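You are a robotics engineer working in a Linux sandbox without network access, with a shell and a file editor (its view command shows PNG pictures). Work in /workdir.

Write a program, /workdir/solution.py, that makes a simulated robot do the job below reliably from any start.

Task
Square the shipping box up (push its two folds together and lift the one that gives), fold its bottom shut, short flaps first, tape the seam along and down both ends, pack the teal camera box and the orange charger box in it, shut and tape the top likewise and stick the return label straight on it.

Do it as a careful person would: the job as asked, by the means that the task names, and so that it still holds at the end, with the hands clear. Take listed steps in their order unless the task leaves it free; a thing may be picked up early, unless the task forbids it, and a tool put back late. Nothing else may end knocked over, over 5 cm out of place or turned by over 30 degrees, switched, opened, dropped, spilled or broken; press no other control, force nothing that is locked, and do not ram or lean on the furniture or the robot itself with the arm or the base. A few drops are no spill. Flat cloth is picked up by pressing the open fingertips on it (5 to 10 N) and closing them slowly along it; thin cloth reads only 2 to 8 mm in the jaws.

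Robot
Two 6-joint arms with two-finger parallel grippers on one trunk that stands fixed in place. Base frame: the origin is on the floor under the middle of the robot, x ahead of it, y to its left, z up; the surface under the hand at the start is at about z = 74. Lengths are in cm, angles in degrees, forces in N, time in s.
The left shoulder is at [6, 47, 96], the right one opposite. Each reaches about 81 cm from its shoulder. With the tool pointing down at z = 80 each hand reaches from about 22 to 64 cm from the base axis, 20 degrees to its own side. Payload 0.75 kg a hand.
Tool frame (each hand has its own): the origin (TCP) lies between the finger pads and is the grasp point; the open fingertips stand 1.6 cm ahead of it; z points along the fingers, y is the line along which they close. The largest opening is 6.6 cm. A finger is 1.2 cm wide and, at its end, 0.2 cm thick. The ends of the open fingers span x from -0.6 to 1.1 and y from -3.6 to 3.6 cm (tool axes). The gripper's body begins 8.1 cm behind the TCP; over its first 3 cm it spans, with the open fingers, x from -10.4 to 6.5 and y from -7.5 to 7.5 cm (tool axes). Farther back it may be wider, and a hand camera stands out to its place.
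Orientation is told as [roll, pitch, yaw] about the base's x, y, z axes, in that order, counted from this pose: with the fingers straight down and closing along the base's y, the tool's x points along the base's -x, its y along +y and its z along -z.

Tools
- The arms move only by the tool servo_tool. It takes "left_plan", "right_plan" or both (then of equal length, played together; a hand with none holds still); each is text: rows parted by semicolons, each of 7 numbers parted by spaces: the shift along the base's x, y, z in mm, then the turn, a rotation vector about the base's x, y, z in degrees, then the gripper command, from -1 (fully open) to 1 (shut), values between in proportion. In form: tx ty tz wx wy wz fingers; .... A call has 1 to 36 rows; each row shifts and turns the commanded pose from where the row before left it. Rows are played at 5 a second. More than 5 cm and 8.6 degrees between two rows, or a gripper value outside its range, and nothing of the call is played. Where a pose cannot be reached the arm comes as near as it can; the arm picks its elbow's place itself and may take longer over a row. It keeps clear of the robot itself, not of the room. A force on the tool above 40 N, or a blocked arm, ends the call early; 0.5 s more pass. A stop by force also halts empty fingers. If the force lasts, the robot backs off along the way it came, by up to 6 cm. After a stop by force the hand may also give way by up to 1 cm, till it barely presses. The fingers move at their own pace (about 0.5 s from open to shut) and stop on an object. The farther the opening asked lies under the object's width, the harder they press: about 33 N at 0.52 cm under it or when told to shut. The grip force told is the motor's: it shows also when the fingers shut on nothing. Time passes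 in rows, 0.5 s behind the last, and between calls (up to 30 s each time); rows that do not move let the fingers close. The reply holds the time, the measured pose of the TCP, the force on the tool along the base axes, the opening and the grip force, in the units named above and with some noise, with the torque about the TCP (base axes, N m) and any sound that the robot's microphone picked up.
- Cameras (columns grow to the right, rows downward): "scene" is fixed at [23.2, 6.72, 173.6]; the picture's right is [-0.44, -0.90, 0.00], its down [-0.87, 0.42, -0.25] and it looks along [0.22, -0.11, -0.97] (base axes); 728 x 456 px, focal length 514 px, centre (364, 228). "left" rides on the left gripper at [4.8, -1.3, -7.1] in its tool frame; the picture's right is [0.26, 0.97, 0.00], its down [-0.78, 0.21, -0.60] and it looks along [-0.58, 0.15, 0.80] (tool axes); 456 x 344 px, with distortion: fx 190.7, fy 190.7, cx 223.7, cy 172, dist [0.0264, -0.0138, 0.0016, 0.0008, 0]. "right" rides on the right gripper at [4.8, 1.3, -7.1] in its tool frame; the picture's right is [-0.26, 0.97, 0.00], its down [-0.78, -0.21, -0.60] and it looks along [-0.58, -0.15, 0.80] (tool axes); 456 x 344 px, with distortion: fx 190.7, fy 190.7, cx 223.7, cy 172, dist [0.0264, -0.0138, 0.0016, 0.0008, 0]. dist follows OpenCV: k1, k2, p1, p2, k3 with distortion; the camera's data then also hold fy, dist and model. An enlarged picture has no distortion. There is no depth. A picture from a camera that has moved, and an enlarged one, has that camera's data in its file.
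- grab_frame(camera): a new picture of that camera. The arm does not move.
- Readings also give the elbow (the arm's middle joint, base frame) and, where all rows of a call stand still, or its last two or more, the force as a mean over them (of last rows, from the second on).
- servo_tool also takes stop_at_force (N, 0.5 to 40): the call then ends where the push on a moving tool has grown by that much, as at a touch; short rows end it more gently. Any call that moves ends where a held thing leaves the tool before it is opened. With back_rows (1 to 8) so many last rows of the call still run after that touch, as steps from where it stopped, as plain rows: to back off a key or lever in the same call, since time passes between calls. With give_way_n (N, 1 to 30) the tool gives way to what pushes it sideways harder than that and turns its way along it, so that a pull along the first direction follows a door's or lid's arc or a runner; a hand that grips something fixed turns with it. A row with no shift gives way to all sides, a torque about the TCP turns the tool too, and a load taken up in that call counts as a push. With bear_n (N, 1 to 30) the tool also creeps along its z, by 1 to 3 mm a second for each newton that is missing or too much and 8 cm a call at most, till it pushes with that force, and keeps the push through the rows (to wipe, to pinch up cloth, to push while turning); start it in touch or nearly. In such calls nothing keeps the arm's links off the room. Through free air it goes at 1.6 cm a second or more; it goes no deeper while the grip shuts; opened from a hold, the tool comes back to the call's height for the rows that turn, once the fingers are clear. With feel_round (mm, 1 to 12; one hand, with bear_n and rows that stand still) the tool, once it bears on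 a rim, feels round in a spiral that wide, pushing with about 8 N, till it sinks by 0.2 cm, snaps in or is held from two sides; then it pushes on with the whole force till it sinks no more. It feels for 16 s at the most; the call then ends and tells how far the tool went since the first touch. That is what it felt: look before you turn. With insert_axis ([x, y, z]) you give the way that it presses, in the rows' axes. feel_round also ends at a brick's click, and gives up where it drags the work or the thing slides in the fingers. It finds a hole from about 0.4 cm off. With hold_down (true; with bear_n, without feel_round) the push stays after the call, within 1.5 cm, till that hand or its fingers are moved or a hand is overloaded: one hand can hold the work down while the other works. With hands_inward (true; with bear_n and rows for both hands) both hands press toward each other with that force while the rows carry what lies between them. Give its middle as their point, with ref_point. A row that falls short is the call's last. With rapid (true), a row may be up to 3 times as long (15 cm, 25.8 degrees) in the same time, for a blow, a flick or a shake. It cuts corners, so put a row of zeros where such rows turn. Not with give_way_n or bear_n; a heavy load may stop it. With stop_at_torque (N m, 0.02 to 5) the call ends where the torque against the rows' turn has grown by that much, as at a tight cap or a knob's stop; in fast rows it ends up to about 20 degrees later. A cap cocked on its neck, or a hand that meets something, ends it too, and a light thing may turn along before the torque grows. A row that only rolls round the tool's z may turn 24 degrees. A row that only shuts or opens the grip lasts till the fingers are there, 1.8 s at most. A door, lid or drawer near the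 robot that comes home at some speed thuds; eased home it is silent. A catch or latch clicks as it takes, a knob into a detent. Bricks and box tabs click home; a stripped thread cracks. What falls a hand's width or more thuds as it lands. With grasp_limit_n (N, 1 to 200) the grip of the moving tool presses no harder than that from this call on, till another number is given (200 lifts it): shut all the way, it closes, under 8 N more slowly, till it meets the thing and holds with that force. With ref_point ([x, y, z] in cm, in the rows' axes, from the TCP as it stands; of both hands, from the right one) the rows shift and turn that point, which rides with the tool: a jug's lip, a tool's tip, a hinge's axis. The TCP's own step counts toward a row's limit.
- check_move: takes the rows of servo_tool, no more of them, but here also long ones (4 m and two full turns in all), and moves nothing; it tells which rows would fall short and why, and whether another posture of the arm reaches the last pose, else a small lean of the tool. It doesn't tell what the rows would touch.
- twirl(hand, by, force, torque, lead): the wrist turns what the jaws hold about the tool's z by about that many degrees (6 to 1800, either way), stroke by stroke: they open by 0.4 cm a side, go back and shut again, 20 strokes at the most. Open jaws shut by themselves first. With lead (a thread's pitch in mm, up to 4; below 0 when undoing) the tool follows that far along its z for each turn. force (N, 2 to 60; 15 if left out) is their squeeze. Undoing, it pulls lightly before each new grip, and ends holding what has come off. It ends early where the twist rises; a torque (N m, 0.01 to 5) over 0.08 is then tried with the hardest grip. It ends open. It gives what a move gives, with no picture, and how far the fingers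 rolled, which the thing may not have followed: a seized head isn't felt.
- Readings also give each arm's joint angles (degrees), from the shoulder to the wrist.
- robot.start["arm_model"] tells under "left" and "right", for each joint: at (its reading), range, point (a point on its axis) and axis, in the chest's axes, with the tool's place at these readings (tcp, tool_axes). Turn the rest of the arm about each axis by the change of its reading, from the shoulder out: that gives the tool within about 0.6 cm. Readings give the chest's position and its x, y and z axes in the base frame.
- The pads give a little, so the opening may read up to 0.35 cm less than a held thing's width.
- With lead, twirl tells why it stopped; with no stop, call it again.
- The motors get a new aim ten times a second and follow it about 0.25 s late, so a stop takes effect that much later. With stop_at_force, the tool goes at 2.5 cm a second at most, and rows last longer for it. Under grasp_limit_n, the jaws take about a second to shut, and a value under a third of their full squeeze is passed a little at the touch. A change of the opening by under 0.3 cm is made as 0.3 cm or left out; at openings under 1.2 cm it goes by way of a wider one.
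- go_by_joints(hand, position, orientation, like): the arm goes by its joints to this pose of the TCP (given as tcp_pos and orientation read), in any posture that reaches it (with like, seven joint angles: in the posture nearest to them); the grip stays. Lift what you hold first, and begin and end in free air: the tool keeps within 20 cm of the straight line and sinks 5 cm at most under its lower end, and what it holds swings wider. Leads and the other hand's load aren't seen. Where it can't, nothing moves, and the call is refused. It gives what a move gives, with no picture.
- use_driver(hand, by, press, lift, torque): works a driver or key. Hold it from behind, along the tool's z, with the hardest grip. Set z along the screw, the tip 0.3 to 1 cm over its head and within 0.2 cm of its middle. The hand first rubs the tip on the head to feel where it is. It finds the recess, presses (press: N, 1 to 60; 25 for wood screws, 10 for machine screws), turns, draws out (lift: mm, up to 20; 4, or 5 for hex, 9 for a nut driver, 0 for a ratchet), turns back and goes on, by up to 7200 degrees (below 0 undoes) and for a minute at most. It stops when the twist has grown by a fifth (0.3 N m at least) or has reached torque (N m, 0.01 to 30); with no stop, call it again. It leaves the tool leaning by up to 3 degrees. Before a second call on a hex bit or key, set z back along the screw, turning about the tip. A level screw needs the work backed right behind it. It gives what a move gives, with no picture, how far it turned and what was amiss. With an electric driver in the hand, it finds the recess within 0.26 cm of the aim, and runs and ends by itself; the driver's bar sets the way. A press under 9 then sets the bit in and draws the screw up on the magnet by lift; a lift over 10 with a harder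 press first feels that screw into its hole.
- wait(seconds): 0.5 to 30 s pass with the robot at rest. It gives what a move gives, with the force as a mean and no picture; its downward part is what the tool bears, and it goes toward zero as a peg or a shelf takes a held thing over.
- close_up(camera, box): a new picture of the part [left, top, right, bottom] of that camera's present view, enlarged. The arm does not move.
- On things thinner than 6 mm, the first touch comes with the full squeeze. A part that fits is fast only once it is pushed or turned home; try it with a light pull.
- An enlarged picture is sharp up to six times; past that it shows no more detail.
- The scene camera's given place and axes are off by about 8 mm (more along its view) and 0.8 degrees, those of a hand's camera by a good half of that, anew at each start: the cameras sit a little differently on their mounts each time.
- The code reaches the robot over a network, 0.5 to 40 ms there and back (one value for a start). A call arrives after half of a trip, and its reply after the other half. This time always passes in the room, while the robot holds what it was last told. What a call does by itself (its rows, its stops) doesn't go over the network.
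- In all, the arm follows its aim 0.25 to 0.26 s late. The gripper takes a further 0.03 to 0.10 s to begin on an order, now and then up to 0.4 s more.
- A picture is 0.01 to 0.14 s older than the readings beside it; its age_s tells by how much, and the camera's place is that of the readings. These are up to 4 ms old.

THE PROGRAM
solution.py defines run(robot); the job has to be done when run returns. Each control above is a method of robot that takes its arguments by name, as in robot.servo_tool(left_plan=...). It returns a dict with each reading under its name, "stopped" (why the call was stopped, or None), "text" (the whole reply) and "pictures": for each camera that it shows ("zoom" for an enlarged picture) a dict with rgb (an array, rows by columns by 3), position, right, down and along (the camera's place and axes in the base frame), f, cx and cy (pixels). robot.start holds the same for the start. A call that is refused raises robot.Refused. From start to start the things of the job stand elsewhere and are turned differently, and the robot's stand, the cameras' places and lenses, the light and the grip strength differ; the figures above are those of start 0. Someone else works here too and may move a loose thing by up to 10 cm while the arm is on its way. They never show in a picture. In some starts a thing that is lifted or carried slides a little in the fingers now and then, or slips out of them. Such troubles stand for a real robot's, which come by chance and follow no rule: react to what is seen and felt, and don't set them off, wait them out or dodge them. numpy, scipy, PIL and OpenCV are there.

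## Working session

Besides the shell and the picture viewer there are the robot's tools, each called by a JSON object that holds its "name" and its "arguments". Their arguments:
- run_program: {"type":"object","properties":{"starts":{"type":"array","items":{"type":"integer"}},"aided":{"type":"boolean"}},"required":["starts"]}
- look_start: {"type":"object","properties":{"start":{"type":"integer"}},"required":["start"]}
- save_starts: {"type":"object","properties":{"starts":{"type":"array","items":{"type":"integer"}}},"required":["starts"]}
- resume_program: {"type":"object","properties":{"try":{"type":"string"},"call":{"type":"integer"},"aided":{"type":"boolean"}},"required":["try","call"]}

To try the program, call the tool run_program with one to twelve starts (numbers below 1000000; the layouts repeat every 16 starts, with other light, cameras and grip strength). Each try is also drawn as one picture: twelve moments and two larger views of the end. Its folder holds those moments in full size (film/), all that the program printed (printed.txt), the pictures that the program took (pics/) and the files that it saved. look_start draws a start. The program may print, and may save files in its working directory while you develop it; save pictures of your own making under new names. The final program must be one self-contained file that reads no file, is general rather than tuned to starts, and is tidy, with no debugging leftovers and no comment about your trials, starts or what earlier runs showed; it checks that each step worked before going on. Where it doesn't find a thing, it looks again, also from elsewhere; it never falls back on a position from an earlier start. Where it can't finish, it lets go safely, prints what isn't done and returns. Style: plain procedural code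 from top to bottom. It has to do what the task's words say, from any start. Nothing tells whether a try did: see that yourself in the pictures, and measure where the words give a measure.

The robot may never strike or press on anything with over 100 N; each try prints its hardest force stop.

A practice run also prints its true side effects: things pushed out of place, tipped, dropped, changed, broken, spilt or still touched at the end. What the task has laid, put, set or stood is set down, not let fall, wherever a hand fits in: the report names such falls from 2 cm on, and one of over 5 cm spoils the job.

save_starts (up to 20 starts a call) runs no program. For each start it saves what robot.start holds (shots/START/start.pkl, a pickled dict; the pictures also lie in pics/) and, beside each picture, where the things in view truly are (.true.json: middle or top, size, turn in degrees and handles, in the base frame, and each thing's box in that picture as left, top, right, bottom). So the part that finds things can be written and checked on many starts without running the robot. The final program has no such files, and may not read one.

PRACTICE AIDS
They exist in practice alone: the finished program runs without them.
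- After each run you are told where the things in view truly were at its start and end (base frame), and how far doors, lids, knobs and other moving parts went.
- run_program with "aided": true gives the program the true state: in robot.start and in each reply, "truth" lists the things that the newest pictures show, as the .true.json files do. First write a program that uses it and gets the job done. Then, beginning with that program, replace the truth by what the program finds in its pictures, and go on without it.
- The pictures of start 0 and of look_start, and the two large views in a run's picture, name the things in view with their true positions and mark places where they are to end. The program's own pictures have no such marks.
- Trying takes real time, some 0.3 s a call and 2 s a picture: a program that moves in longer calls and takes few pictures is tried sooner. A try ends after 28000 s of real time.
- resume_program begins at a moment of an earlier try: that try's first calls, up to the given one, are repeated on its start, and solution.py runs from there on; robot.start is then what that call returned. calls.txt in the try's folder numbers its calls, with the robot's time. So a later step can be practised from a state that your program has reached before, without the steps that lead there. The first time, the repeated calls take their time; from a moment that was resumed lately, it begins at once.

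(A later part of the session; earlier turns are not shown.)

```bash
cd /workdir && ./l 040 120 | head -42
```

```text
== 040_start3
[66] T c=43.8 -1.9 74.2 yaw=-88 tilt=0 bK=-88 tF=1 wK=166 wL=14 wR=14
  touch left 6 43.32 11.78 76.00 8 -7 -6
[76] L p=45.1 7.3 77.4 e=1.6 0.7 1.2 eR=-1 -1 1 F=-9 16 12 w=0.0
[76] R p=44.9 -21.4 88.8 e=0.4 -0.5 0.1 eR=-0 0 -1 F=1 -6 -4 w=6.6
[77] T c=45.2 -4.1 74.2 yaw=-89 tilt=0 bK=-89 tF=1 wK=126 wL=54 wR=54
[78] L p=45.1 5.2 76.2 e=1.5 1.4 0.2 eR=0 0 2 F=1 11 3 w=0.0
[78] R p=45.3 -14.2 91.3 e=1.1 -1.0 1.1 eR=1 -1 -1 F=-10 -17 8 w=6.61
[79] T c=45.9 -8.9 74.2 yaw=-87 tilt=0 bK=-89 tF=1 wK=75 wL=105 wR=105
[80] L p=45.1 5.3 76.0 e=1.5 1.5 0.1 eR=-0 -0 2 F=2 5 3 w=0.0
[80] R p=45.3 -14.1 91.3 e=1.1 -0.8 1.0 eR=1 -1 -1 F=1 -6 18 w=6.6
[82] T c=45.4 -9.0 74.3 yaw=-85 tilt=2 bF=2 bK=-88 tF=1 wK=68 wL=112 wR=112
MARK upright 82 t= 103.0
[83] R p=43.8 -8.4 87.9 e=-0.2 0.1 -0.1 eR=0 -0 -0 F=-9 -8 2 w=6.57
[84] T c=45.4 -9.0 74.2 yaw=-85 tilt=1 bF=1 bK=-88 tF=1 wK=48 wL=132 wR=132
[86] T c=45.3 -9.0 74.2 yaw=-85 tilt=0 bF=1 bK=-88 tF=0 wK=47 wL=133 wR=133
[88] T c=45.1 -9.5 74.2 yaw=-85 tilt=0 bF=1 bK=-88 tF=0 wK=87 wL=93 wR=93
[90] T c=45.1 -9.5 74.2 yaw=-85 tilt=0 bF=1 bK=-88 wK=93 wL=87 wR=87
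MARK square 90 t= 133.9
[94] L p=44.5 4.0 83.2 e=1.2 1.0 0.4 eR=-1 0 2 F=-8 20 5 w=6.6
[94] R p=46.8 -24.0 83.0 e=1.3 -1.9 0.2 eR=1 1 -4 F=-4 -15 4 w=6.54
[95] T c=45.4 -9.0 74.4 yaw=-83 tilt=1 bF=1 bK=-88 tF=0 wK=92 wL=88 wR=88
[96] L p=37.6 4.1 90.3 e=-0.0 -0.6 0.9 eR=-1 -1 0 F=-8 7 4 w=6.59
[96] R p=39.3 -19.7 89.6 e=-0.5 0.8 0.2 eR=1 -1 2 F=-11 -7 2 w=6.57
[97] T c=39.5 1.2 76.8 yaw=-86 tilt=14 bF=1 bK=-89 tF=0 wK=141 wL=39 wR=39
[98] L p=37.6 4.1 88.7 e=-0.0 -0.6 0.8 eR=-1 -1 0 F=-2 5 6 w=6.58
[98] R p=39.4 -19.6 88.0 e=-0.4 0.9 0.2 eR=1 -1 1 F=2 -3 4 w=6.56
[99] T c=39.4 3.0 76.9 yaw=-86 tilt=14 bF=1 bK=-89 tF=0 wK=151 wL=29 wR=29
[101] T c=39.4 2.6 74.2 yaw=-86 tilt=0 bF=1 bK=-89 tF=0 wK=134 wL=46 wR=46
MARK stood 101 t= 151.0
```

```bash
cd /workdir && ls && cat dev/core.py
```

```text
build.py
dev
dry.py
l
m
mont.py
pics
runs
shots
solution.py
start0
import math

import cv2
import numpy as np
from scipy import ndimage, optimize
from scipy.spatial.transform import Rotation

HANDS = ('left', 'right')
SIDE = {'left': 1, 'right': -1}
X, Y, Z = np.eye(3)
DOWN = np.diag([-1., 1., -1.])
FREE = np.zeros(3)
OPEN, SHUT = -1., 1.
TIP = 1.6                                   # fingertips ahead of the TCP
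UPPER, FORE, WRIST, CRANK = 30.585, 30., 20., 11.23
LOWEST = np.array([-175, -104, 2, -175, -105, -175.])
HIGHEST = np.array([175, 70, 178, 175, 126, 175.])
FRICTION = np.array([.2, .48, .48, .2, .24, .2])     # degrees that a moving joint trails its aim
SAG = np.array([0, .02, .012, .02, .02, 0])          # degrees per cm of lever under gravity
GIVE = np.array([.5, .22, .21, .7, .45, .7]) / 100    # degrees that a joint yields per N cm
S = {}                                      # what the program knows at the moment


# ---------------------------------------------------------------- geometry

def sin(a):
    return np.sin(np.radians(a))


def cos(a):
    return np.cos(np.radians(a))


def unit(v):
    return np.array(v, float) / np.linalg.norm(v)


def wrap(a, period=360.):
    return (a + period / 2) % period - period / 2


def heading(a):
    return np.array([cos(a), sin(a), 0.])


def bearing(v):
    return math.degrees(math.atan2(v[1], v[0]))


def turn(axis, degrees):
    x, y, z = unit(axis)
    k = np.array([[0, -z, y], [z, 0, -x], [-y, x, 0]])
    return np.eye(3) + sin(degrees) * k + (1 - cos(degrees)) * k @ k


def turn_between(a, b):
    return Rotation.from_matrix(b @ a.T).as_rotvec(degrees=True)


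def tool(z, x=None, y=None):
    """Tool axes with the fingers along z, and the tool's x or y as near as can be to the one given."""
    z = unit(z)
    if x is None:
        x = np.cross(y, z)
    x = unit(x - z * (np.array(x) @ z))
    return np.column_stack([x, np.cross(z, x), z])


def at_tip(point, axes):
    return np.array(point, float) - TIP * axes[:, 2]


def gap(width):
    return 1 - 2 * width / 6.6


# ---------------------------------------------------------------- arms

def chain(hand, q):
    """Joint points, joint axes, TCP and tool axes at these joint angles."""
    s = SIDE[hand]
    shoulder = S['shoulder'][hand]
    m = turn(Z, -s * q[0])
    axes = [-s * Z, m[:, 1], m[:, 1]]
    elbow = shoulder + UPPER * m @ [sin(q[1] + CRANK), 0, cos(q[1] + CRANK)]
    m = m @ turn(Y, q[1] + q[2])
    axes.append(-s * m[:, 2])
    wrist = elbow + FORE * m[:, 2]
    m = m @ turn(Z, -s * q[3])
    axes.append(m[:, 1])
    m = m @ turn(Y, q[4])
    axes.append(-s * m[:, 2])
    m = m @ turn(Z, -s * q[5])
    return np.array([shoulder, shoulder, elbow, wrist, wrist, wrist]), np.array(axes), wrist + WRIST * m[:, 2], m


def solve(hand, pos, axes, near=None):
    """Joint angles for a pose: the posture nearest to near, else both postures; None where it is out of reach."""
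    s = SIDE[hand]
    d = pos - WRIST * axes[:, 2] - S['shoulder'][hand]
    reach = np.linalg.norm(d)
    if reach > UPPER + FORE - .1:
        return None
    slope = math.degrees(math.acos(d[2] / reach))
    q1 = slope - CRANK - math.degrees(math.acos((UPPER ** 2 + reach ** 2 - FORE ** 2) / (2 * UPPER * reach)))
    q2 = slope - q1 + math.degrees(math.acos((FORE ** 2 + reach ** 2 - UPPER ** 2) / (2 * FORE * reach)))
    m = (turn(Z, bearing(d)) @ turn(Y, q1 + q2)).T @ axes
    q3, q4, q5 = -s * bearing(m[:, 2]), math.degrees(math.acos(np.clip(m[2, 2], -1, 1))), -s * bearing([-m[2, 0], m[2, 1]])
    both = np.array([[-s * bearing(d), q1, q2, q3, q4, q5], [-s * bearing(d), q1, q2, wrap(q3 + 180), -q4, wrap(q5 + 180)]])
    if near is None:
        return both
    both = near + wrap(both - near)
    return both[np.abs(both - near).sum(1).argmin()]


def slack(q):
    """How many degrees the joints stay from their ends."""
    return -99. if q is None else min((q - LOWEST).min(), (HIGHEST - q).min(), q[2] - 14)


def between(a, b, part):
    return a[0] + (b[0] - a[0]) * part, Rotation.from_rotvec(turn_between(a[1], b[1]) * part, degrees=True).as_matrix() @ a[1]


def trace(hand, poses, q):
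    """The least slack of the joints on the way through these poses, beginning in posture q."""
    least = slack(q)
    for a, b in zip(poses, poses[1:]):
        count = 1 + int(max(np.linalg.norm(b[0] - a[0]) / 3, np.linalg.norm(turn_between(a[1], b[1])) / 8))
        for k in range(count):
            q, last = solve(hand, *between(a, b, (k + 1) / count), q), q
            if q is None:
                return -99.
            least = min(least, slack(q), 45 - np.abs(q - last).max())
    return least


def posture(hand, poses):
    """The posture at the first of these poses from which the arm gets through them best, and its slack."""
    both = solve(hand, *poses[0][:2])
    if both is None:
        return None, -99.
    slacks = [trace(hand, poses, q) for q in both]
    best = np.argmax([min(least, 12) - .01 * np.abs(q - S['joints'][hand]).sum() for q, least in zip(both, slacks)])
    return both[best], slacks[best]


def leaning(hand, tip, axes):
    """These tool axes, leant toward the shoulder as far as it takes to bring the fingertips to tip."""
    about = np.cross(tip - S['shoulder'][hand], Z)
    for angle in range(0, 70, 2):
        leant = turn(about, angle) @ axes
        if posture(hand, [(at_tip(tip, leant), leant)])[1] > 3:
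            return leant
    return axes


def joints(hand):
    return np.delete(np.array(S['now'][hand + '_joint angles'], float), 2)


def pose(hand):
    """The TCP and the tool axes as they are read."""
    now = S['now']
    return (np.array(now[hand + '_tcp_pos'], float),
            Rotation.from_euler('xyz', now[hand + '_orientation'], degrees=True).as_matrix() @ DOWN)


def call(name, **arguments):
    reply = getattr(S['robot'], name)(**arguments)
    if 'left_tcp_pos' in reply:
        S['now'] = reply
    return reply


def aim_for(hand, pos, axes, push):
    """The command that brings a soft arm to this pose and makes it push there with this force."""
    last = S['joints'][hand]
    q = solve(hand, pos, axes, last)
    if q is None:
        return pos, axes
    points, joint_axes, tcp, _ = chain(hand, q)
    levers = np.cross(joint_axes, tcp - points)
    change = q - last + .3 * GIVE * (levers @ (push - S['push'][hand]))
    S['joints'][hand], S['push'][hand] = q, push
    S['lead'][hand] = np.clip(S['lead'][hand] + 3 * change, -FRICTION, FRICTION)
    return chain(hand, q + S['lead'][hand] + SAG * levers[:, 2] + GIVE * (levers @ push))[2:]


def resync(hand):
    """After a stop the commanded pose is the one that is read."""
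    S['aim'][hand] = S['goal'][hand] = pose(hand)
    S['joints'][hand] = joints(hand)
    S['lead'][hand], S['push'][hand] = np.zeros(6), FREE


def row_to(hand, pos, axes, grip, push):
    aim = aim_for(hand, pos, axes, push)
    shift, twist = aim[0] - S['aim'][hand][0], turn_between(S['aim'][hand][1], aim[1])
    part = min(1., 4.95 / max(np.linalg.norm(shift), 1e-9), 8.5 / max(np.linalg.norm(twist), 1e-9))
    S['aim'][hand] = (S['aim'][hand][0] + part * shift,
                      Rotation.from_rotvec(part * twist, degrees=True).as_matrix() @ S['aim'][hand][1])
    S['goal'][hand], S['grip'][hand] = (pos, axes), grip
    return ' '.join('%.3f' % v for v in (*(10 * part * shift), *(part * twist), grip))


def move(step=3.5, twist=7., left=None, right=None, **options):
    """Take one hand or both through lists of (TCP, axes, grip, push); what is None or left out stays as it is."""
    ways = {hand: way for hand, way in zip(HANDS, (left, right)) if way}
    last = {hand: (*S['goal'][hand], S['grip'][hand], S['push'][hand]) for hand in ways}
    rows = []
    for i in range(max(len(way) for way in ways.values())):
        ends, count = {}, 1
        for hand, way in ways.items():
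            given = (*way[min(i, len(way) - 1)], None, None, None)
            ends[hand] = [old if new is None else new for old, new in zip(last[hand], given)]
            count = max(count, np.linalg.norm(ends[hand][0] - last[hand][0]) / step,
                        np.linalg.norm(turn_between(last[hand][1], ends[hand][1])) / twist,
                        np.linalg.norm(ends[hand][3] - last[hand][3]) / 4)
        count = math.ceil(count - 1e-6)
        for k in range(1, count + 1):
            rows.append({hand: (*between(last[hand], end, k / count), end[2], last[hand][3] + (end[3] - last[hand][3]) * k / count)
                         for hand, end in ends.items()})
        last = ends
    for first in range(0, len(rows), 36):
        reply = call('servo_tool', **{hand + '_plan': ';'.join(row_to(hand, *row[hand]) for row in rows[first:first + 36])
                                      for hand in ways}, **options)
        if reply['stopped'] or 'out of reach' in reply['text']:
            for hand in ways:
                resync(hand)
            break
    return reply


def go(hand, pos=None, axes=None, grip=None, push=None, **options):
    return move(**{hand: [(pos, axes, grip, push)]}, **options)


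def shift(hand, by, **options):
    return go(hand, S['goal'][hand][0] + by, **options)


def set_grip(hand, grip, rows=3, **options):
    return move(**{hand: [(None, None, grip)] * rows}, **options)


def force(hand):
    return np.array(S['now'][hand + '_contact_force'], float)


def touch(hand, way=-Z, reach=4., step=.25):
    """Feel along this way in short steps till the hand is held up; gives the TCP there, or None."""
    behind, borne = [], []
    for _ in range(int(reach / step)):
        stopped = shift(hand, step * way)['stopped']
        behind.append((S['goal'][hand][0] - pose(hand)[0]) @ way)
        borne.append(-force(hand) @ way)
        if stopped or borne[-1] > 20 or (behind[-1] - min(behind) > .25 and borne[-1] > max(min(borne) + 4, 10)):
            go(hand, S['goal'][hand][0] - way * behind[-1])
            return S['goal'][hand][0]
    return None


def swing(hand, pos, axes, then=()):
    """Go by the joints, in free air, into the posture that suits the poses that follow."""
    q = posture(hand, [(pos, axes), *then])[0]
    S['joints'][hand], S['lead'][hand] = q, np.zeros(6)
    aim = aim_for(hand, pos, axes, FREE)
    reply = call('go_by_joints', hand=hand, position=aim[0].tolist(), like=np.insert(q, 2, 0).tolist(),
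                 orientation=Rotation.from_matrix(aim[1] @ DOWN).as_euler('xyz', degrees=True).tolist())
    S['aim'][hand], S['goal'][hand] = aim, (pos, axes)
    if reply['stopped']:
        resync(hand)
    return reply


def begin(robot):
    start = robot.start
    S.update(robot=robot, now=start, aim={}, goal={}, joints={}, lead={}, push={}, grip=dict.fromkeys(HANDS, OPEN))
    S['shoulder'] = {hand: np.array(start['chest position']) + start['arm_model'][hand]['point'][1] for hand in HANDS}
    S['scene'] = start['pictures']['scene']
    for hand in HANDS:
        resync(hand)
```

```bash
cd /workdir && cat dev/steps.py dev/stub.py dev/dbg.py && cat dev/e19.py dev/e20.py && cat build.py dry.py l m
```

```text
def lean(toward, degrees):
    """The way the fingers point when they lean by so much from straight down toward this level direction."""
    return toward * sin(degrees) - Z * cos(degrees)


def either_roll(hand, tips, z, **side):
    """Of the two ways to roll the tool about z, the one that suits these fingertip places better."""
    axes = tool(z, **side)
    return max((axes, axes @ np.diag([-1, -1, 1])),
               key=lambda a: min(posture(hand, [(at_tip(t, a), a) for t in tips])[1], 15) - 20 * a[2, 0])


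def drag_flat(c, u, v, to, to_u):
    spin = turn(Z, wrap(bearing(to_u) - bearing(u)))
    spots = {'right': -20 * u, 'left': -u}
    ways = {}
    for hand, spot in spots.items():
        axes = either_roll(hand, [c + spot, to + spin @ spot], lean(-u, 40) if hand == 'left' else lean(u, 15), y=v)
        ways[hand] = [(at_tip(c + spot + 1.2 * Z, axes), axes), (at_tip(to + spin @ spot + 1.2 * Z, spin @ axes), spin @ axes)]
        swing(hand, ways[hand][0][0] + 14 * Z + SIDE[hand] * 4 * u, axes, ways[hand])
    move(**{hand: [(way[0][0] + 4 * Z, None, OPEN), (way[0][0] + 1.2 * Z,)] for hand, way in ways.items()}, step=2)
    heights = {hand: touch(hand)[2] for hand in HANDS}
    move(**{hand: [(None, None, None, -8 * Z), (np.append(way[1][0][:2], heights[hand]), way[1][1])] for hand, way in ways.items()},
         step=1.2, twist=3)
    go('right', push=FREE)
    move(right=[(S['goal']['right'][0] + 10 * Z,)], left=[(None, None, None, -20 * Z)])


def bend_back_flap(c, u, v, tilt=50):
    edge, hinge = c - 16 * u - 13.1 * v, c - 16 * u - 5.1 * v + .9 * Z
    axes = tool(lean(v, tilt), x=-u)
    lower = axes[:, 1] * np.sign(-axes[2, 1])
    at = lambda point: at_tip(point, axes) - 3.3 * lower
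    way = [(at(edge - 8 * u + 15 * Z), axes), (at(edge), axes), (at(edge + 12 * v + 6 * Z), axes)]
    swing('right', *way[0], way[1:])
    move(right=[(at(edge - 1.2 * v + 6 * Z), None, OPEN), (at(edge - 1.2 * v + 1.2 * Z),)], step=2)
    down = touch('right')
    off = Z * (down - at(edge))[2]
    move(right=[(down + .7 * Z,), (down + .2 * Z,), (down + .2 * Z + 2.3 * v,)], step=.4)
    move(right=[(down + .9 * Z + 2.3 * v,), (down + Z + 3.7 * v,)], step=.3)
    arc = lambda a: at(hinge + 6 * (Z * sin(a) - v * cos(a))) + off
    move(right=[(arc(a),) for a in range(10, 161, 10)], step=1.1)
    call('wait', seconds=3)
    move(right=[(arc(a),) for a in (140, 120, 100, 80)] + [(arc(60) - 3 * v,)], step=2)


def crack_walls(c, u, v):
    axes = tool(lean(unit(v + .3 * u), 42), x=-u)
    pin = c - 8.3 * u - 8.3 * v
    move(right=[(None, None, SHUT), (at_tip(pin - 3 * v + 5 * Z, axes), axes), (at_tip(pin + 1.6 * Z, axes),)], step=2)
    touch('right')
    go('right', push=-20 * Z)
    go('left', push=FREE)
    shift('left', 10 * Z + 6 * u)
    hold = c - 7 * u - 5.4 * v + 6.8 * Z
    pinch = either_roll('left', [hold], lean(-u, 45), y=v)
    move(left=[(hold - 7 * pinch[:, 2], pinch, gap(5)), (hold,)], step=2); show()
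    set_grip('left', SHUT, 4); show('left')
    lifted = lambda a: (hold + 16 * (u * (1 - cos(a)) + Z * sin(a)),)
    move(left=[lifted(a) for a in (5, 10, 20, 30, 45)], step=1.2)
    snap(); tr()
    go('right', push=FREE)
    move(right=[(S['goal']['right'][0] + Z,), (S['goal']['right'][0] - 4 * v + 5 * Z,)], step=2)
    move(left=[lifted(a) for a in (30, 20, 12)], step=1.5)
    set_grip('left', OPEN)
    move(left=[(S['goal']['left'][0] - 9 * S['goal']['left'][1][:, 2],)], right=[(S['goal']['right'][0] + 12 * Z - 8 * u,)])


def push_folds(c, u, v, slide):
    fold, knee = c + 11.2 * u, c - 11 * u + .35 * Z
    stop = either_roll('left', [fold, fold - slide * u], lean(-u, 38), x=v)
    slid = lambda a: -u * slide * (1 - cos(min(a, 90)))

    def nest(a, side):
        tilt = 27 if a <= 90 else math.degrees(math.asin(.42 * sin(a)))
        axes = tool(lean(u, tilt), x=side * v)
        along = u * cos(a) - Z * sin(a)
        corner = knee + slid(a) - 16 * along - .45 * (u * sin(a) + Z * cos(a))
        tip = corner + 2.5 * (axes[:, 2] if a < 90 - tilt else along)
        tip[2] = max(tip[2], TABLE + .3)
        return at_tip(tip, axes) + 3.3 * (u * cos(tilt) + Z * sin(tilt)), axes
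    side = max((1, -1), key=lambda side: posture('right', [nest(a, side) for a in range(5, 170, 20)])[1])
    start, axes = nest(6, side)
    start = start - 3 * u
    swing('right', start + 12 * Z, axes, [nest(a, side) for a in range(5, 170, 20)])
    swing('left', at_tip(fold + 4 * u + 16 * Z, stop), stop, [(at_tip(fold, stop), stop)])
    move(left=[(at_tip(fold + 1.5 * u + 8 * Z, stop), stop, SHUT), (at_tip(fold + 1.5 * u + 1.2 * Z, stop),)],
         right=[(start + 5 * Z, None, OPEN), (start + .5 * Z,)], step=2)
    down = touch('left') + TIP * stop[:, 2] + .2 * Z - 2.2 * u
    stopping = lambda a: (at_tip(down + slid(a), turn(v, -max(a - 60, 0) / 4) @ stop), turn(v, -max(a - 60, 0) / 4) @ stop)
    shove = lambda a: min(a / 9, 7) * u
    for part in ((6, 12, 20, 30, 40, 50, 60), (70, 80, 90, 98, 106)):
        move(right=[(*nest(a, side), None, shove(a)) for a in part], left=[(*stopping(a), None, -shove(a)) for a in part], step=1.2); show(); snap(); tr()
    move(right=[(None, None, None, 3 * u - 8 * Z)], left=[(None, None, None, FREE)]); show()
    move(left=[(S['goal']['left'][0] + 8 * u + 5 * Z,), (S['goal']['left'][0] + 18 * u + 14 * Z,)]); snap(); tr(); mark('upright')
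    move(right=[(*nest(a, side), None, 2 * u - 4 * Z) for a in (115, 127)], step=1.2); show('right'); snap(); tr()
    call('wait', seconds=25); snap(); tr()
    move(right=[(*nest(a, side), None, FREE) for a in range(120, 60, -10)], step=1.5); snap(); tr()
    shift('right', 8 * Z - 4 * u)


def roll_box(middle, u, angle, to, first, tilts, lift):
    """Hold the box between both hands by its end walls, roll it about u and set it down with its middle at to."""
    v = np.cross(u, Z)

    def holding(hand, part, out=0., up=0.):
        roll = first + angle * part
        tilt = tilts[0] + (tilts[1] - tilts[0]) * part
        above = Z * cos(roll) + v * sin(roll)
        axes = tool(-SIDE[hand] * u * cos(tilt) - above * sin(tilt), x=-above)
        return at_tip(middle + (to - middle) * part + SIDE[hand] * u * (11.4 + out) + up * Z, axes), axes
    parts = np.linspace(0, 1, 7)
    ups = [lift * min(1, 2.5 * sin(180 * part) + .4) for part in parts]
    for hand in HANDS:
        swing(hand, *holding(hand, 0, 6, 8), [holding(hand, part, 0, up) for part, up in zip(parts, ups)])
    move(**{hand: [(*holding(hand, 0, 4), OPEN), holding(hand, 0, 1)] for hand in HANDS}, step=2)
    move(**{hand: [(*holding(hand, 0), None, -10 * SIDE[hand] * u)] for hand in HANDS}, step=.4); show(); snap(); tr()
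    move(**{hand: [holding(hand, part, 0, up) for part, up in zip(parts, ups)] for hand in HANDS}, step=1.5, twist=5); show(); snap(); tr()
    move(**{hand: [holding(hand, 1)] for hand in HANDS}, step=.6); show(); snap(); tr()
    move(**{hand: [(None, None, None, FREE), holding(hand, 1, 1.5), holding(hand, 1, 7, 6)] for hand in HANDS}, step=1.5)
TABLE = 74.
def see_lying():
    snap(); tr(); t = truth()['shipping box']; u = -heading(t['yaw'])
    return np.array([*t['centre'][:2], TABLE]), u, np.cross(u, Z)
def see_wall():
    return ang('left wall')
def see_standing():
    snap(); tr(); T = truth(); t = T['shipping box']; u = -heading(t['yaw'])
    u = u*np.sign(u[1]); mid = (np.array(t['centre'])+T['shipping box back wall']['centre'])/2
    return np.array([*mid[:2], TABLE]), u, np.cross(u, Z)
# ---- development helpers
import json, pickle, os, builtins, time
np.set_printoptions(precision=2, suppress=True, linewidth=200)
D = {'n': 0, 'verbose': True}
def print(*a, **k):
    with open('log.txt', 'a') as f: builtins.print(*a, file=f, **k)
_call = call
def call(name, **kw):
    r = _call(name, **kw); D['n'] += 1; D['last'] = r
    if 'truth' in r: D['truth'] = {t['name']: t for t in r['truth']}
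    if 'left_tcp_pos' in r:
        with open('data.jsonl', 'a') as f:
            f.write(json.dumps({'n': D['n'], 'name': name, 'kw': {k: v for k, v in kw.items() if 'plan' not in k}, 'aim': {h: [S['aim'][h][0].tolist(), S['aim'][h][1].tolist()] for h in HANDS},
                                'goal': {h: [np.array(S['goal'][h][0]).tolist(), S['goal'][h][1].tolist()] for h in HANDS}, 'r': {k: v for k, v in r.items() if k not in ('pictures',)}})+'\n')
        for l in r['text'].split('\n'):
            if not l.startswith(('left_', 'right_', 'left joints', 'right joints', 'chest', 'clock', 'stops so')): print(f"[{D['n']}] >>", l[:170])
    for c, pic in r.get('pictures', {}).items():
        nm = f"p{D['n']:03d}_{'z' if c == 'zoom' else ''}{kw.get('camera', c)[0]}"
        cv2.imwrite(nm+'.png', pic['rgb'][..., ::-1])
        json.dump({**{k: (v.tolist() if hasattr(v, 'tolist') else v) for k, v in pic.items() if k != 'rgb'}, 'truth': r.get('truth'), 'now': {k: v for k, v in S['now'].items() if k.startswith(('left_', 'right_'))}}, open(nm+'.json', 'w'))
    return r
def f1(v, n=1): return ' '.join(f'{x:.{n}f}' for x in v)
def show(hands=HANDS, tag=''):
    r = S['now']
    for h in ([hands] if isinstance(hands, str) else hands):
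        p, R = pose(h); c, Rc = S['goal'][h]
        print(f"[{D['n']}]{tag} {h[0].upper()} p={f1(p)} e={f1(p-c)} eR={f1(turn_between(Rc, R), 0)} F={f1(r[h+'_contact_force'], 0)} w={r[h+'_width']}")
def truth(): return D.get('truth', {})
def tr(tag=''):
    T = truth(); s = ''
    if 'shipping box' in T:
        t = T['shipping box']; s += f"c={f1(t['centre'])} yaw={t['yaw']:.0f} tilt={t['tilt']}"
    ab = {'left': 'L', 'right': 'R', 'front': 'F', 'back': 'K', 'wall': 'w', 'top': 't', 'bottom': 'b', 'flap': ''}
    s += ' '+' '.join(sorted((''.join(ab[w] for w in n.split()[2:])[::-1]+f"={t['now']:.0f}") for n, t in T.items() if 'now' in t and abs(t['now']) >= .5))
    print(f"[{D['n']}] T{tag}", s)
def mark(tag='end'):
    pickle.dump(({k: v for k, v in S.items() if k != 'robot'}, {k: v for k, v in D.items() if k != 'last'}), open(f'state_{tag}.pkl', 'wb'))
    print('MARK', tag, D['n'], 't=', S['now']['clock'])
def init(robot):
    if RESUME:
        s, d = pickle.load(open(RESUME, 'rb')); S.update(s); D.update(d); S['robot'] = robot; S.setdefault('push', dict.fromkeys(HANDS, FREE))
        if 'truth' in robot.start: D['truth'] = {t['name']: t for t in robot.start['truth']}
    else:
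        begin(robot); D['truth'] = {t['name']: t for t in robot.start.get('truth', [])}
def sync():
    for h in HANDS: swing(h, pose(h)[0]+[0, SIDE[h]*2, 1], DOWN)
def snap(cam='scene'): return call('grab_frame', camera=cam)['pictures'][cam]
def dproject(pic, P):
    d = np.array(P, float)-pic['position']
    return np.stack([d@pic['right']/(d@pic['along'])*pic['f']+pic['cx'], d@pic['down']/(d@pic['along'])*pic['f']+pic['cy']], -1)
def campic(cam):
    if cam == 'scene': return S['scene']
    p, R = pose(cam); s = 1 if cam == 'right' else -1
    return {'position': p+R@[4.8, 1.3*s, -7.1], 'right': R@[-.26*s, .97, 0], 'down': R@[-.78, -.21*s, -.6], 'along': R@[-.58, -.15*s, .8], 'f': 190.7, 'cx': 223.7, 'cy': 172}
def zoom(cam, P, rad):
    pic = campic(cam); u, v = dproject(pic, P); s = rad*pic['f']/((np.array(P)-pic['position'])@pic['along'])
    W, H = (728, 456) if cam == 'scene' else (456, 344)
    b = [max(0, u-s*W/H), max(0, v-s), min(W, u+s*W/H), min(H, v+s)]
    try: return call('close_up', camera=cam, box=[int(x) for x in b])['pictures']['zoom']
    except S['robot'].Refused as e: D['n'] += 1; print('zoom refused', e)
import re
_m = re.search(r'start(\d+)', os.getcwd()); START = int(_m.group(1)) if _m else 0; VAR = START//16
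def boxframe():
    t = truth()['shipping box inside']; u = -heading(t['yaw']); v = np.cross(u, Z)
    return np.array([*t['top'][:2], 74.])+4.5*v, u, v
def _dump(tag):
    pickle.dump(({k: v for k, v in S.items() if k not in ('robot', 'scene', 'now')} | {'now': {k: v for k, v in S['now'].items() if k not in ('pictures', 'truth')}, 'scene': {k: v for k, v in S['scene'].items() if k != 'rgb'}},
                 {k: v for k, v in D.items() if k != 'last'}), open(f'state_{tag}.pkl', 'wb'))
def _after(f):
    def g(*a, **k):
        r = f(*a, **k); _dump(D['n'])
        if ('out of reach' in r['text'] or 'passed its limit' in r['text']) and D.get('strict', True): show(); raise Abort()
        return r
    return g
move = _after(move); swing = _after(swing)
_touch = touch
def touch(h, *a, **k):
    n = D['n']; q = _touch(h, *a, **k); print('  touch', h, D['n']-n, None if q is None else f1(q, 2), f1(force(h), 0)); return q
def best(hand, tips, z, pref=0, **k):
    R = tool(z, **k); tips = np.reshape(tips, (-1, 3))
    return max((R, R@np.diag([-1, -1, 1])), key=lambda R: min(posture(hand, [(at_tip(t, R), R) for t in tips])[1], 15)-R[2, 0]*20)
def press(h, d, force, step=.3, n=14):
    for k in range(n):
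        r = shift(h, d*step)
        if -np.array(r[h+'_contact_force'])@d > force or r['stopped']: break
    show(h, ' press')
def ang(n): return truth().get('shipping box '+n, {}).get('now')
def check(h, poses):
    p, R = S['aim'][h]; rows = []
    for q, Rq in poses:
        rows.append(' '.join('%.2f' % x for x in (*(10*(q-p)), *turn_between(R, Rq), S['grip'][h]))); p, R = q, Rq
    r = _call('check_move', **{h+'_plan': ';'.join(rows)}); D['n'] += 1
    return r['text']

class Abort(Exception): pass
def run(robot):
    try: exp(robot)
    except Abort: print('ABORT')
    except Exception:
        import traceback; print(' | '.join(l.strip()[:90] for l in traceback.format_exc().split('\n') if l.strip() and '^' not in l and '~' not in l)[-420:])
def gun(tag=''):
    t = truth().get('red tape gun')
    if not t: print('no gun'); return
    p, R = pose('right'); c = np.array(t['centre']); h = np.array(t['handles'][0])
    print(f"[{D['n']}] GUN{tag} c={f1(c)} yaw={t['yaw']} tilt={t['tilt']} in tool: h={f1(R.T@(h-p))} c-h={f1(R.T@(c-h))} w={S['now']['right_width']} g={S['now']['right_grasp_force']}")
def look_pose(h, eye, target, rolls=range(0, 360, 20)):
    s = 1 if h == 'right' else -1
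    C = tool([-.58, -.15*s, .8], x=[-.26*s, .97, 0]); best = None
    for r in rolls:
        d = unit(np.array(target)-eye); R = turn(d, r)@tool(d, y=Z)@C.T
        p = eye-R@[4.8, 1.3*s, -7.1]; q, sl = posture(h, [(p, R)])
        low = min((p+R@k)[2] for k in ([-10.4, 0, -8], [6.5, 0, -8], [0, 7.5, -8], [0, -7.5, -8], [0, 3.6, 1.6], [0, -3.6, 1.6]))
        sc = min(sl, 15)+min(low-78, 0)*5-abs(wrap(r))*.03
        if best is None or sc > best[0]: best = (sc, p, R)
    return best[1:]
#LIBS core stub steps
def exp(robot):
    init(robot); sync()
    c,u,v=see_lying()
    drag_flat(c,u,v,np.array([43,-2,74.]),-heading(-84)); c,u,v=see_lying(); mark('placed')
    bend_back_flap(c,u,v); c,u,v=see_lying(); mark('bent')
    crack_walls(c,u,v); c,u,v=see_lying(); mark('cracked')
    push_folds(c,u,v,6); c,u,v=see_lying(); mark('square')
    roll_box(c+Z*8.1,u,90,np.array([38,-8,87.1]),-45,(40,40),4); see_standing(); mark('stood')
#LIBS core stub steps
def exp(robot):
    init(robot); c,u,v=see_lying()
    push_folds(c,u,v,6); c,u,v=see_lying(); mark('square')
    if see_wall()<60: return
    roll_box(c+Z*8.1,u,90,np.array([38,-8,87.1]),-45,(40,40),4); see_standing(); mark('stood')
#!/usr/bin/env python3
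"""build.py exp.py [try tag]  -> solution.py = libs + dbg + exp ; prints try and call for resume_program"""
import sys,re,pickle,glob,os
exp=open(sys.argv[1]).read(); res='None'
if len(sys.argv)>2:
    d=sorted(glob.glob(f'runs/{sys.argv[2]}*'))[0]; f=os.path.abspath(f"{d}/state_{sys.argv[3] if len(sys.argv)>3 else 'end'}.pkl")
    print('RESUME',d.split('/')[1],'call',pickle.load(open(f,'rb'))[1]['n']); res=repr(f)
libs=re.search(r'#LIBS (.*)',exp); libs=libs.group(1).split() if libs else ['core']
open('solution.py','w').write("\n\n".join(open(f'dev/{l}.py').read() for l in libs+['dbg'])+'\nRESUME='+res+'\n'+exp)
compile(open('solution.py').read(),'solution.py','exec')
#!/usr/bin/env python3
"""dry.py START : kinematic dry run of solution.py (no physics)"""
import sys,os,pickle,json,copy,runpy,shutil,numpy as np
from scipy.spatial.transform import Rotation as Rot
st=int(sys.argv[1]); d=f'/tmp/dry_start{st}'; shutil.rmtree(d,ignore_errors=True); os.makedirs(d)
start=pickle.load(open(f'/workdir/shots/{st%16}/start.pkl','rb'))
T=json.load(open(f'/workdir/shots/{st%16}/pics/000_scene.true.json')); start['truth']=T if isinstance(T,list) else T['things']
os.chdir(d); ns={}; exec(compile(open('/workdir/solution.py').read(),'solution.py','exec'),ns)
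S=ns['S']; H=('left','right')
G=np.array([[x,y,z] for x in(-10.4,0,6.5) for y in(-2,2) for z in(-8.1,-11.1)]+[[x,y,z] for x in(-2,2) for y in(-7.5,-4,4,7.5) for z in(-8.1,-11.1)]+[[0,0,-15],[0,0,-20],[0,0,-4],[0,0,0]])
class R:
    class Refused(Exception): pass
    def __init__(s): s.start=start; s.q=None; s.n=0; s.t=0; s.w={h:6.6 for h in H}; s.said=set()
    def setup(s):
        if s.q is None:
            s.q={h:np.delete(np.array(S['now'][h+'_joint angles'],float),2) for h in H}; s.p={h:copy.deepcopy(S['aim'][h]) for h in H}; s.n=ns['D']['n']
        s.n+=1
    def warn(s,k,m):
        if (s.n,k) not in s.said: s.said.add((s.n,k)); ns['print'](f'  !![{s.n}]',k,m)
    def pts(s,h):
        P,_,t,m=ns['chain'](h,s.q[h]); return t+G@m.T, np.linspace(P[2],P[3],7)
    def chk(s,h):
        g,f=s.pts(h); g2,f2=s.pts('left' if h=='right' else 'right')
        if g[:-2,2].min()<74.8: s.warn(h+' table',round(g[:-2,2].min(),1))
        a=np.vstack([g,f])
        _,_,t,m=ns['chain'](h,s.q[h]); low=min((t+m@[0,k*s.w[h]/2,1.6])[2] for k in(1,-1))
        if low<73.6: s.warn(h+' tips',round(low,1))
        if ((a[:,0]<17)&(a[:,2]<85)).any(): s.warn(h+' body','')
        dd=np.linalg.norm(a[:,None]-np.vstack([g2,f2])[None],axis=-1).min()
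        if dd<4: s.warn(h+' other arm',round(dd,1))
    def reply(s,text=''):
        r={'clock':s.t,'stopped':None,'text':text,'truth':start['truth']}
        for h in H:
            _,_,p,m=ns['chain'](h,s.q[h]); F=np.zeros(3)
            r.update({h+'_tcp_pos':p.tolist(),h+'_orientation':Rot.from_matrix(m@ns['DOWN']).as_euler('xyz',degrees=True).tolist(),h+'_contact_force':F.tolist(),h+'_mean force':F.tolist(),h+'_wrist_torque':[0,0,0],h+'_width':s.w[h],h+'_grasp_force':0,h+'_joint angles':np.insert(s.q[h],2,0).tolist()})
        return r
    def servo_tool(s,**k):
        s.setup(); rows={h:np.array([[float(x) for x in r.split()] for r in k[h+'_plan'].split(';')]) for h in H if h+'_plan' in k}
        for i in range(len(list(rows.values())[0])):
            s.t+=.2
            for h,r in rows.items():
                p,m=s.p[h]; s.p[h]=(p+r[i,:3]/10,Rot.from_rotvec(r[i,3:6],degrees=True).as_matrix()@m); s.w[h]=3.3*(1-r[i,6])
                q=ns['solve'](h,*s.p[h],s.q[h])
                if ns['slack'](q)<0: s.warn(h+' LIMIT',(i,None if q is None else q.round()))
                if q is not None:
                    if np.abs(q-s.q[h]).max()>35: s.warn(h+' fast',(i,q.round()))
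                    s.q[h]=q
                s.chk(h)
        s.t+=.5; return s.reply()
    def go_by_joints(s,hand,position,orientation,like):
        s.setup(); m=Rot.from_euler('xyz',orientation,degrees=True).as_matrix()@ns['DOWN']; s.p[hand]=(np.array(position),m)
        q0=s.q[hand]; q=ns['solve'](hand,np.array(position),m,np.delete(np.array(like),2))
        if ns['slack'](q)<0: s.warn(hand+' LIMIT',q)
        for a in np.linspace(0,1,12): s.q[hand]=q0+(q-q0)*a; s.chk(hand)
        s.t+=2; return s.reply()
    def wait(s,seconds): s.setup(); s.t+=seconds; return s.reply()
    def grab_frame(s,camera): s.setup(); return {'text':'','stopped':None,'pictures':{camera:start['pictures'][camera]}}
    def close_up(s,camera,box): s.setup(); return {'text':'','stopped':None,'pictures':{'zoom':start['pictures'][camera]}}
    def check_move(s,**k): s.setup(); return {'text':''}
ns['_touch']=lambda h,way=-ns['Z'],reach=4,step=.25: (ns['shift'](h,way*1.2),S['goal'][h][0])[1]
if ns['RESUME']: start['truth']=list(pickle.load(open(ns['RESUME'],'rb'))[1]['truth'].values())
if 'see_lying' in ns:
    ns['see_lying']=lambda:(np.array([43,-2,74.]),-ns['heading'](-84),np.cross(-ns['heading'](-84),ns['Z'])); ns['see_standing']=lambda:(np.array([38,-8,74.]),ns['Y'],ns['X'])
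r=R(); _i=ns['init']
def init2(rb): _i(rb); r.setup(); r.n-=1
ns['init']=init2; ns['run'](r)
L=open('log.txt').read().split('\n'); print('\n'.join(l[:200] for l in L if len(sys.argv)>2 or not l.startswith(('[','  touch')))); print('dry t=',round(r.t))
#!/bin/bash
for d in /workdir/runs/$1*; do echo "== $(basename $d)"; cut -c1-${2:-200} $d/log.txt | tail -n +${3:-1}; tail -12 $d/printed.txt; done
#!/bin/bash
# m RUN cols scale [pattern]  -> pics/m.png
rm -f /workdir/pics/m.png; d=$(ls -d /workdir/runs/$1* | head -1); python3 /workdir/mont.py /workdir/pics/m.png $2 $3 $(ls $d/${4:-p[0-9]*}.png)
```

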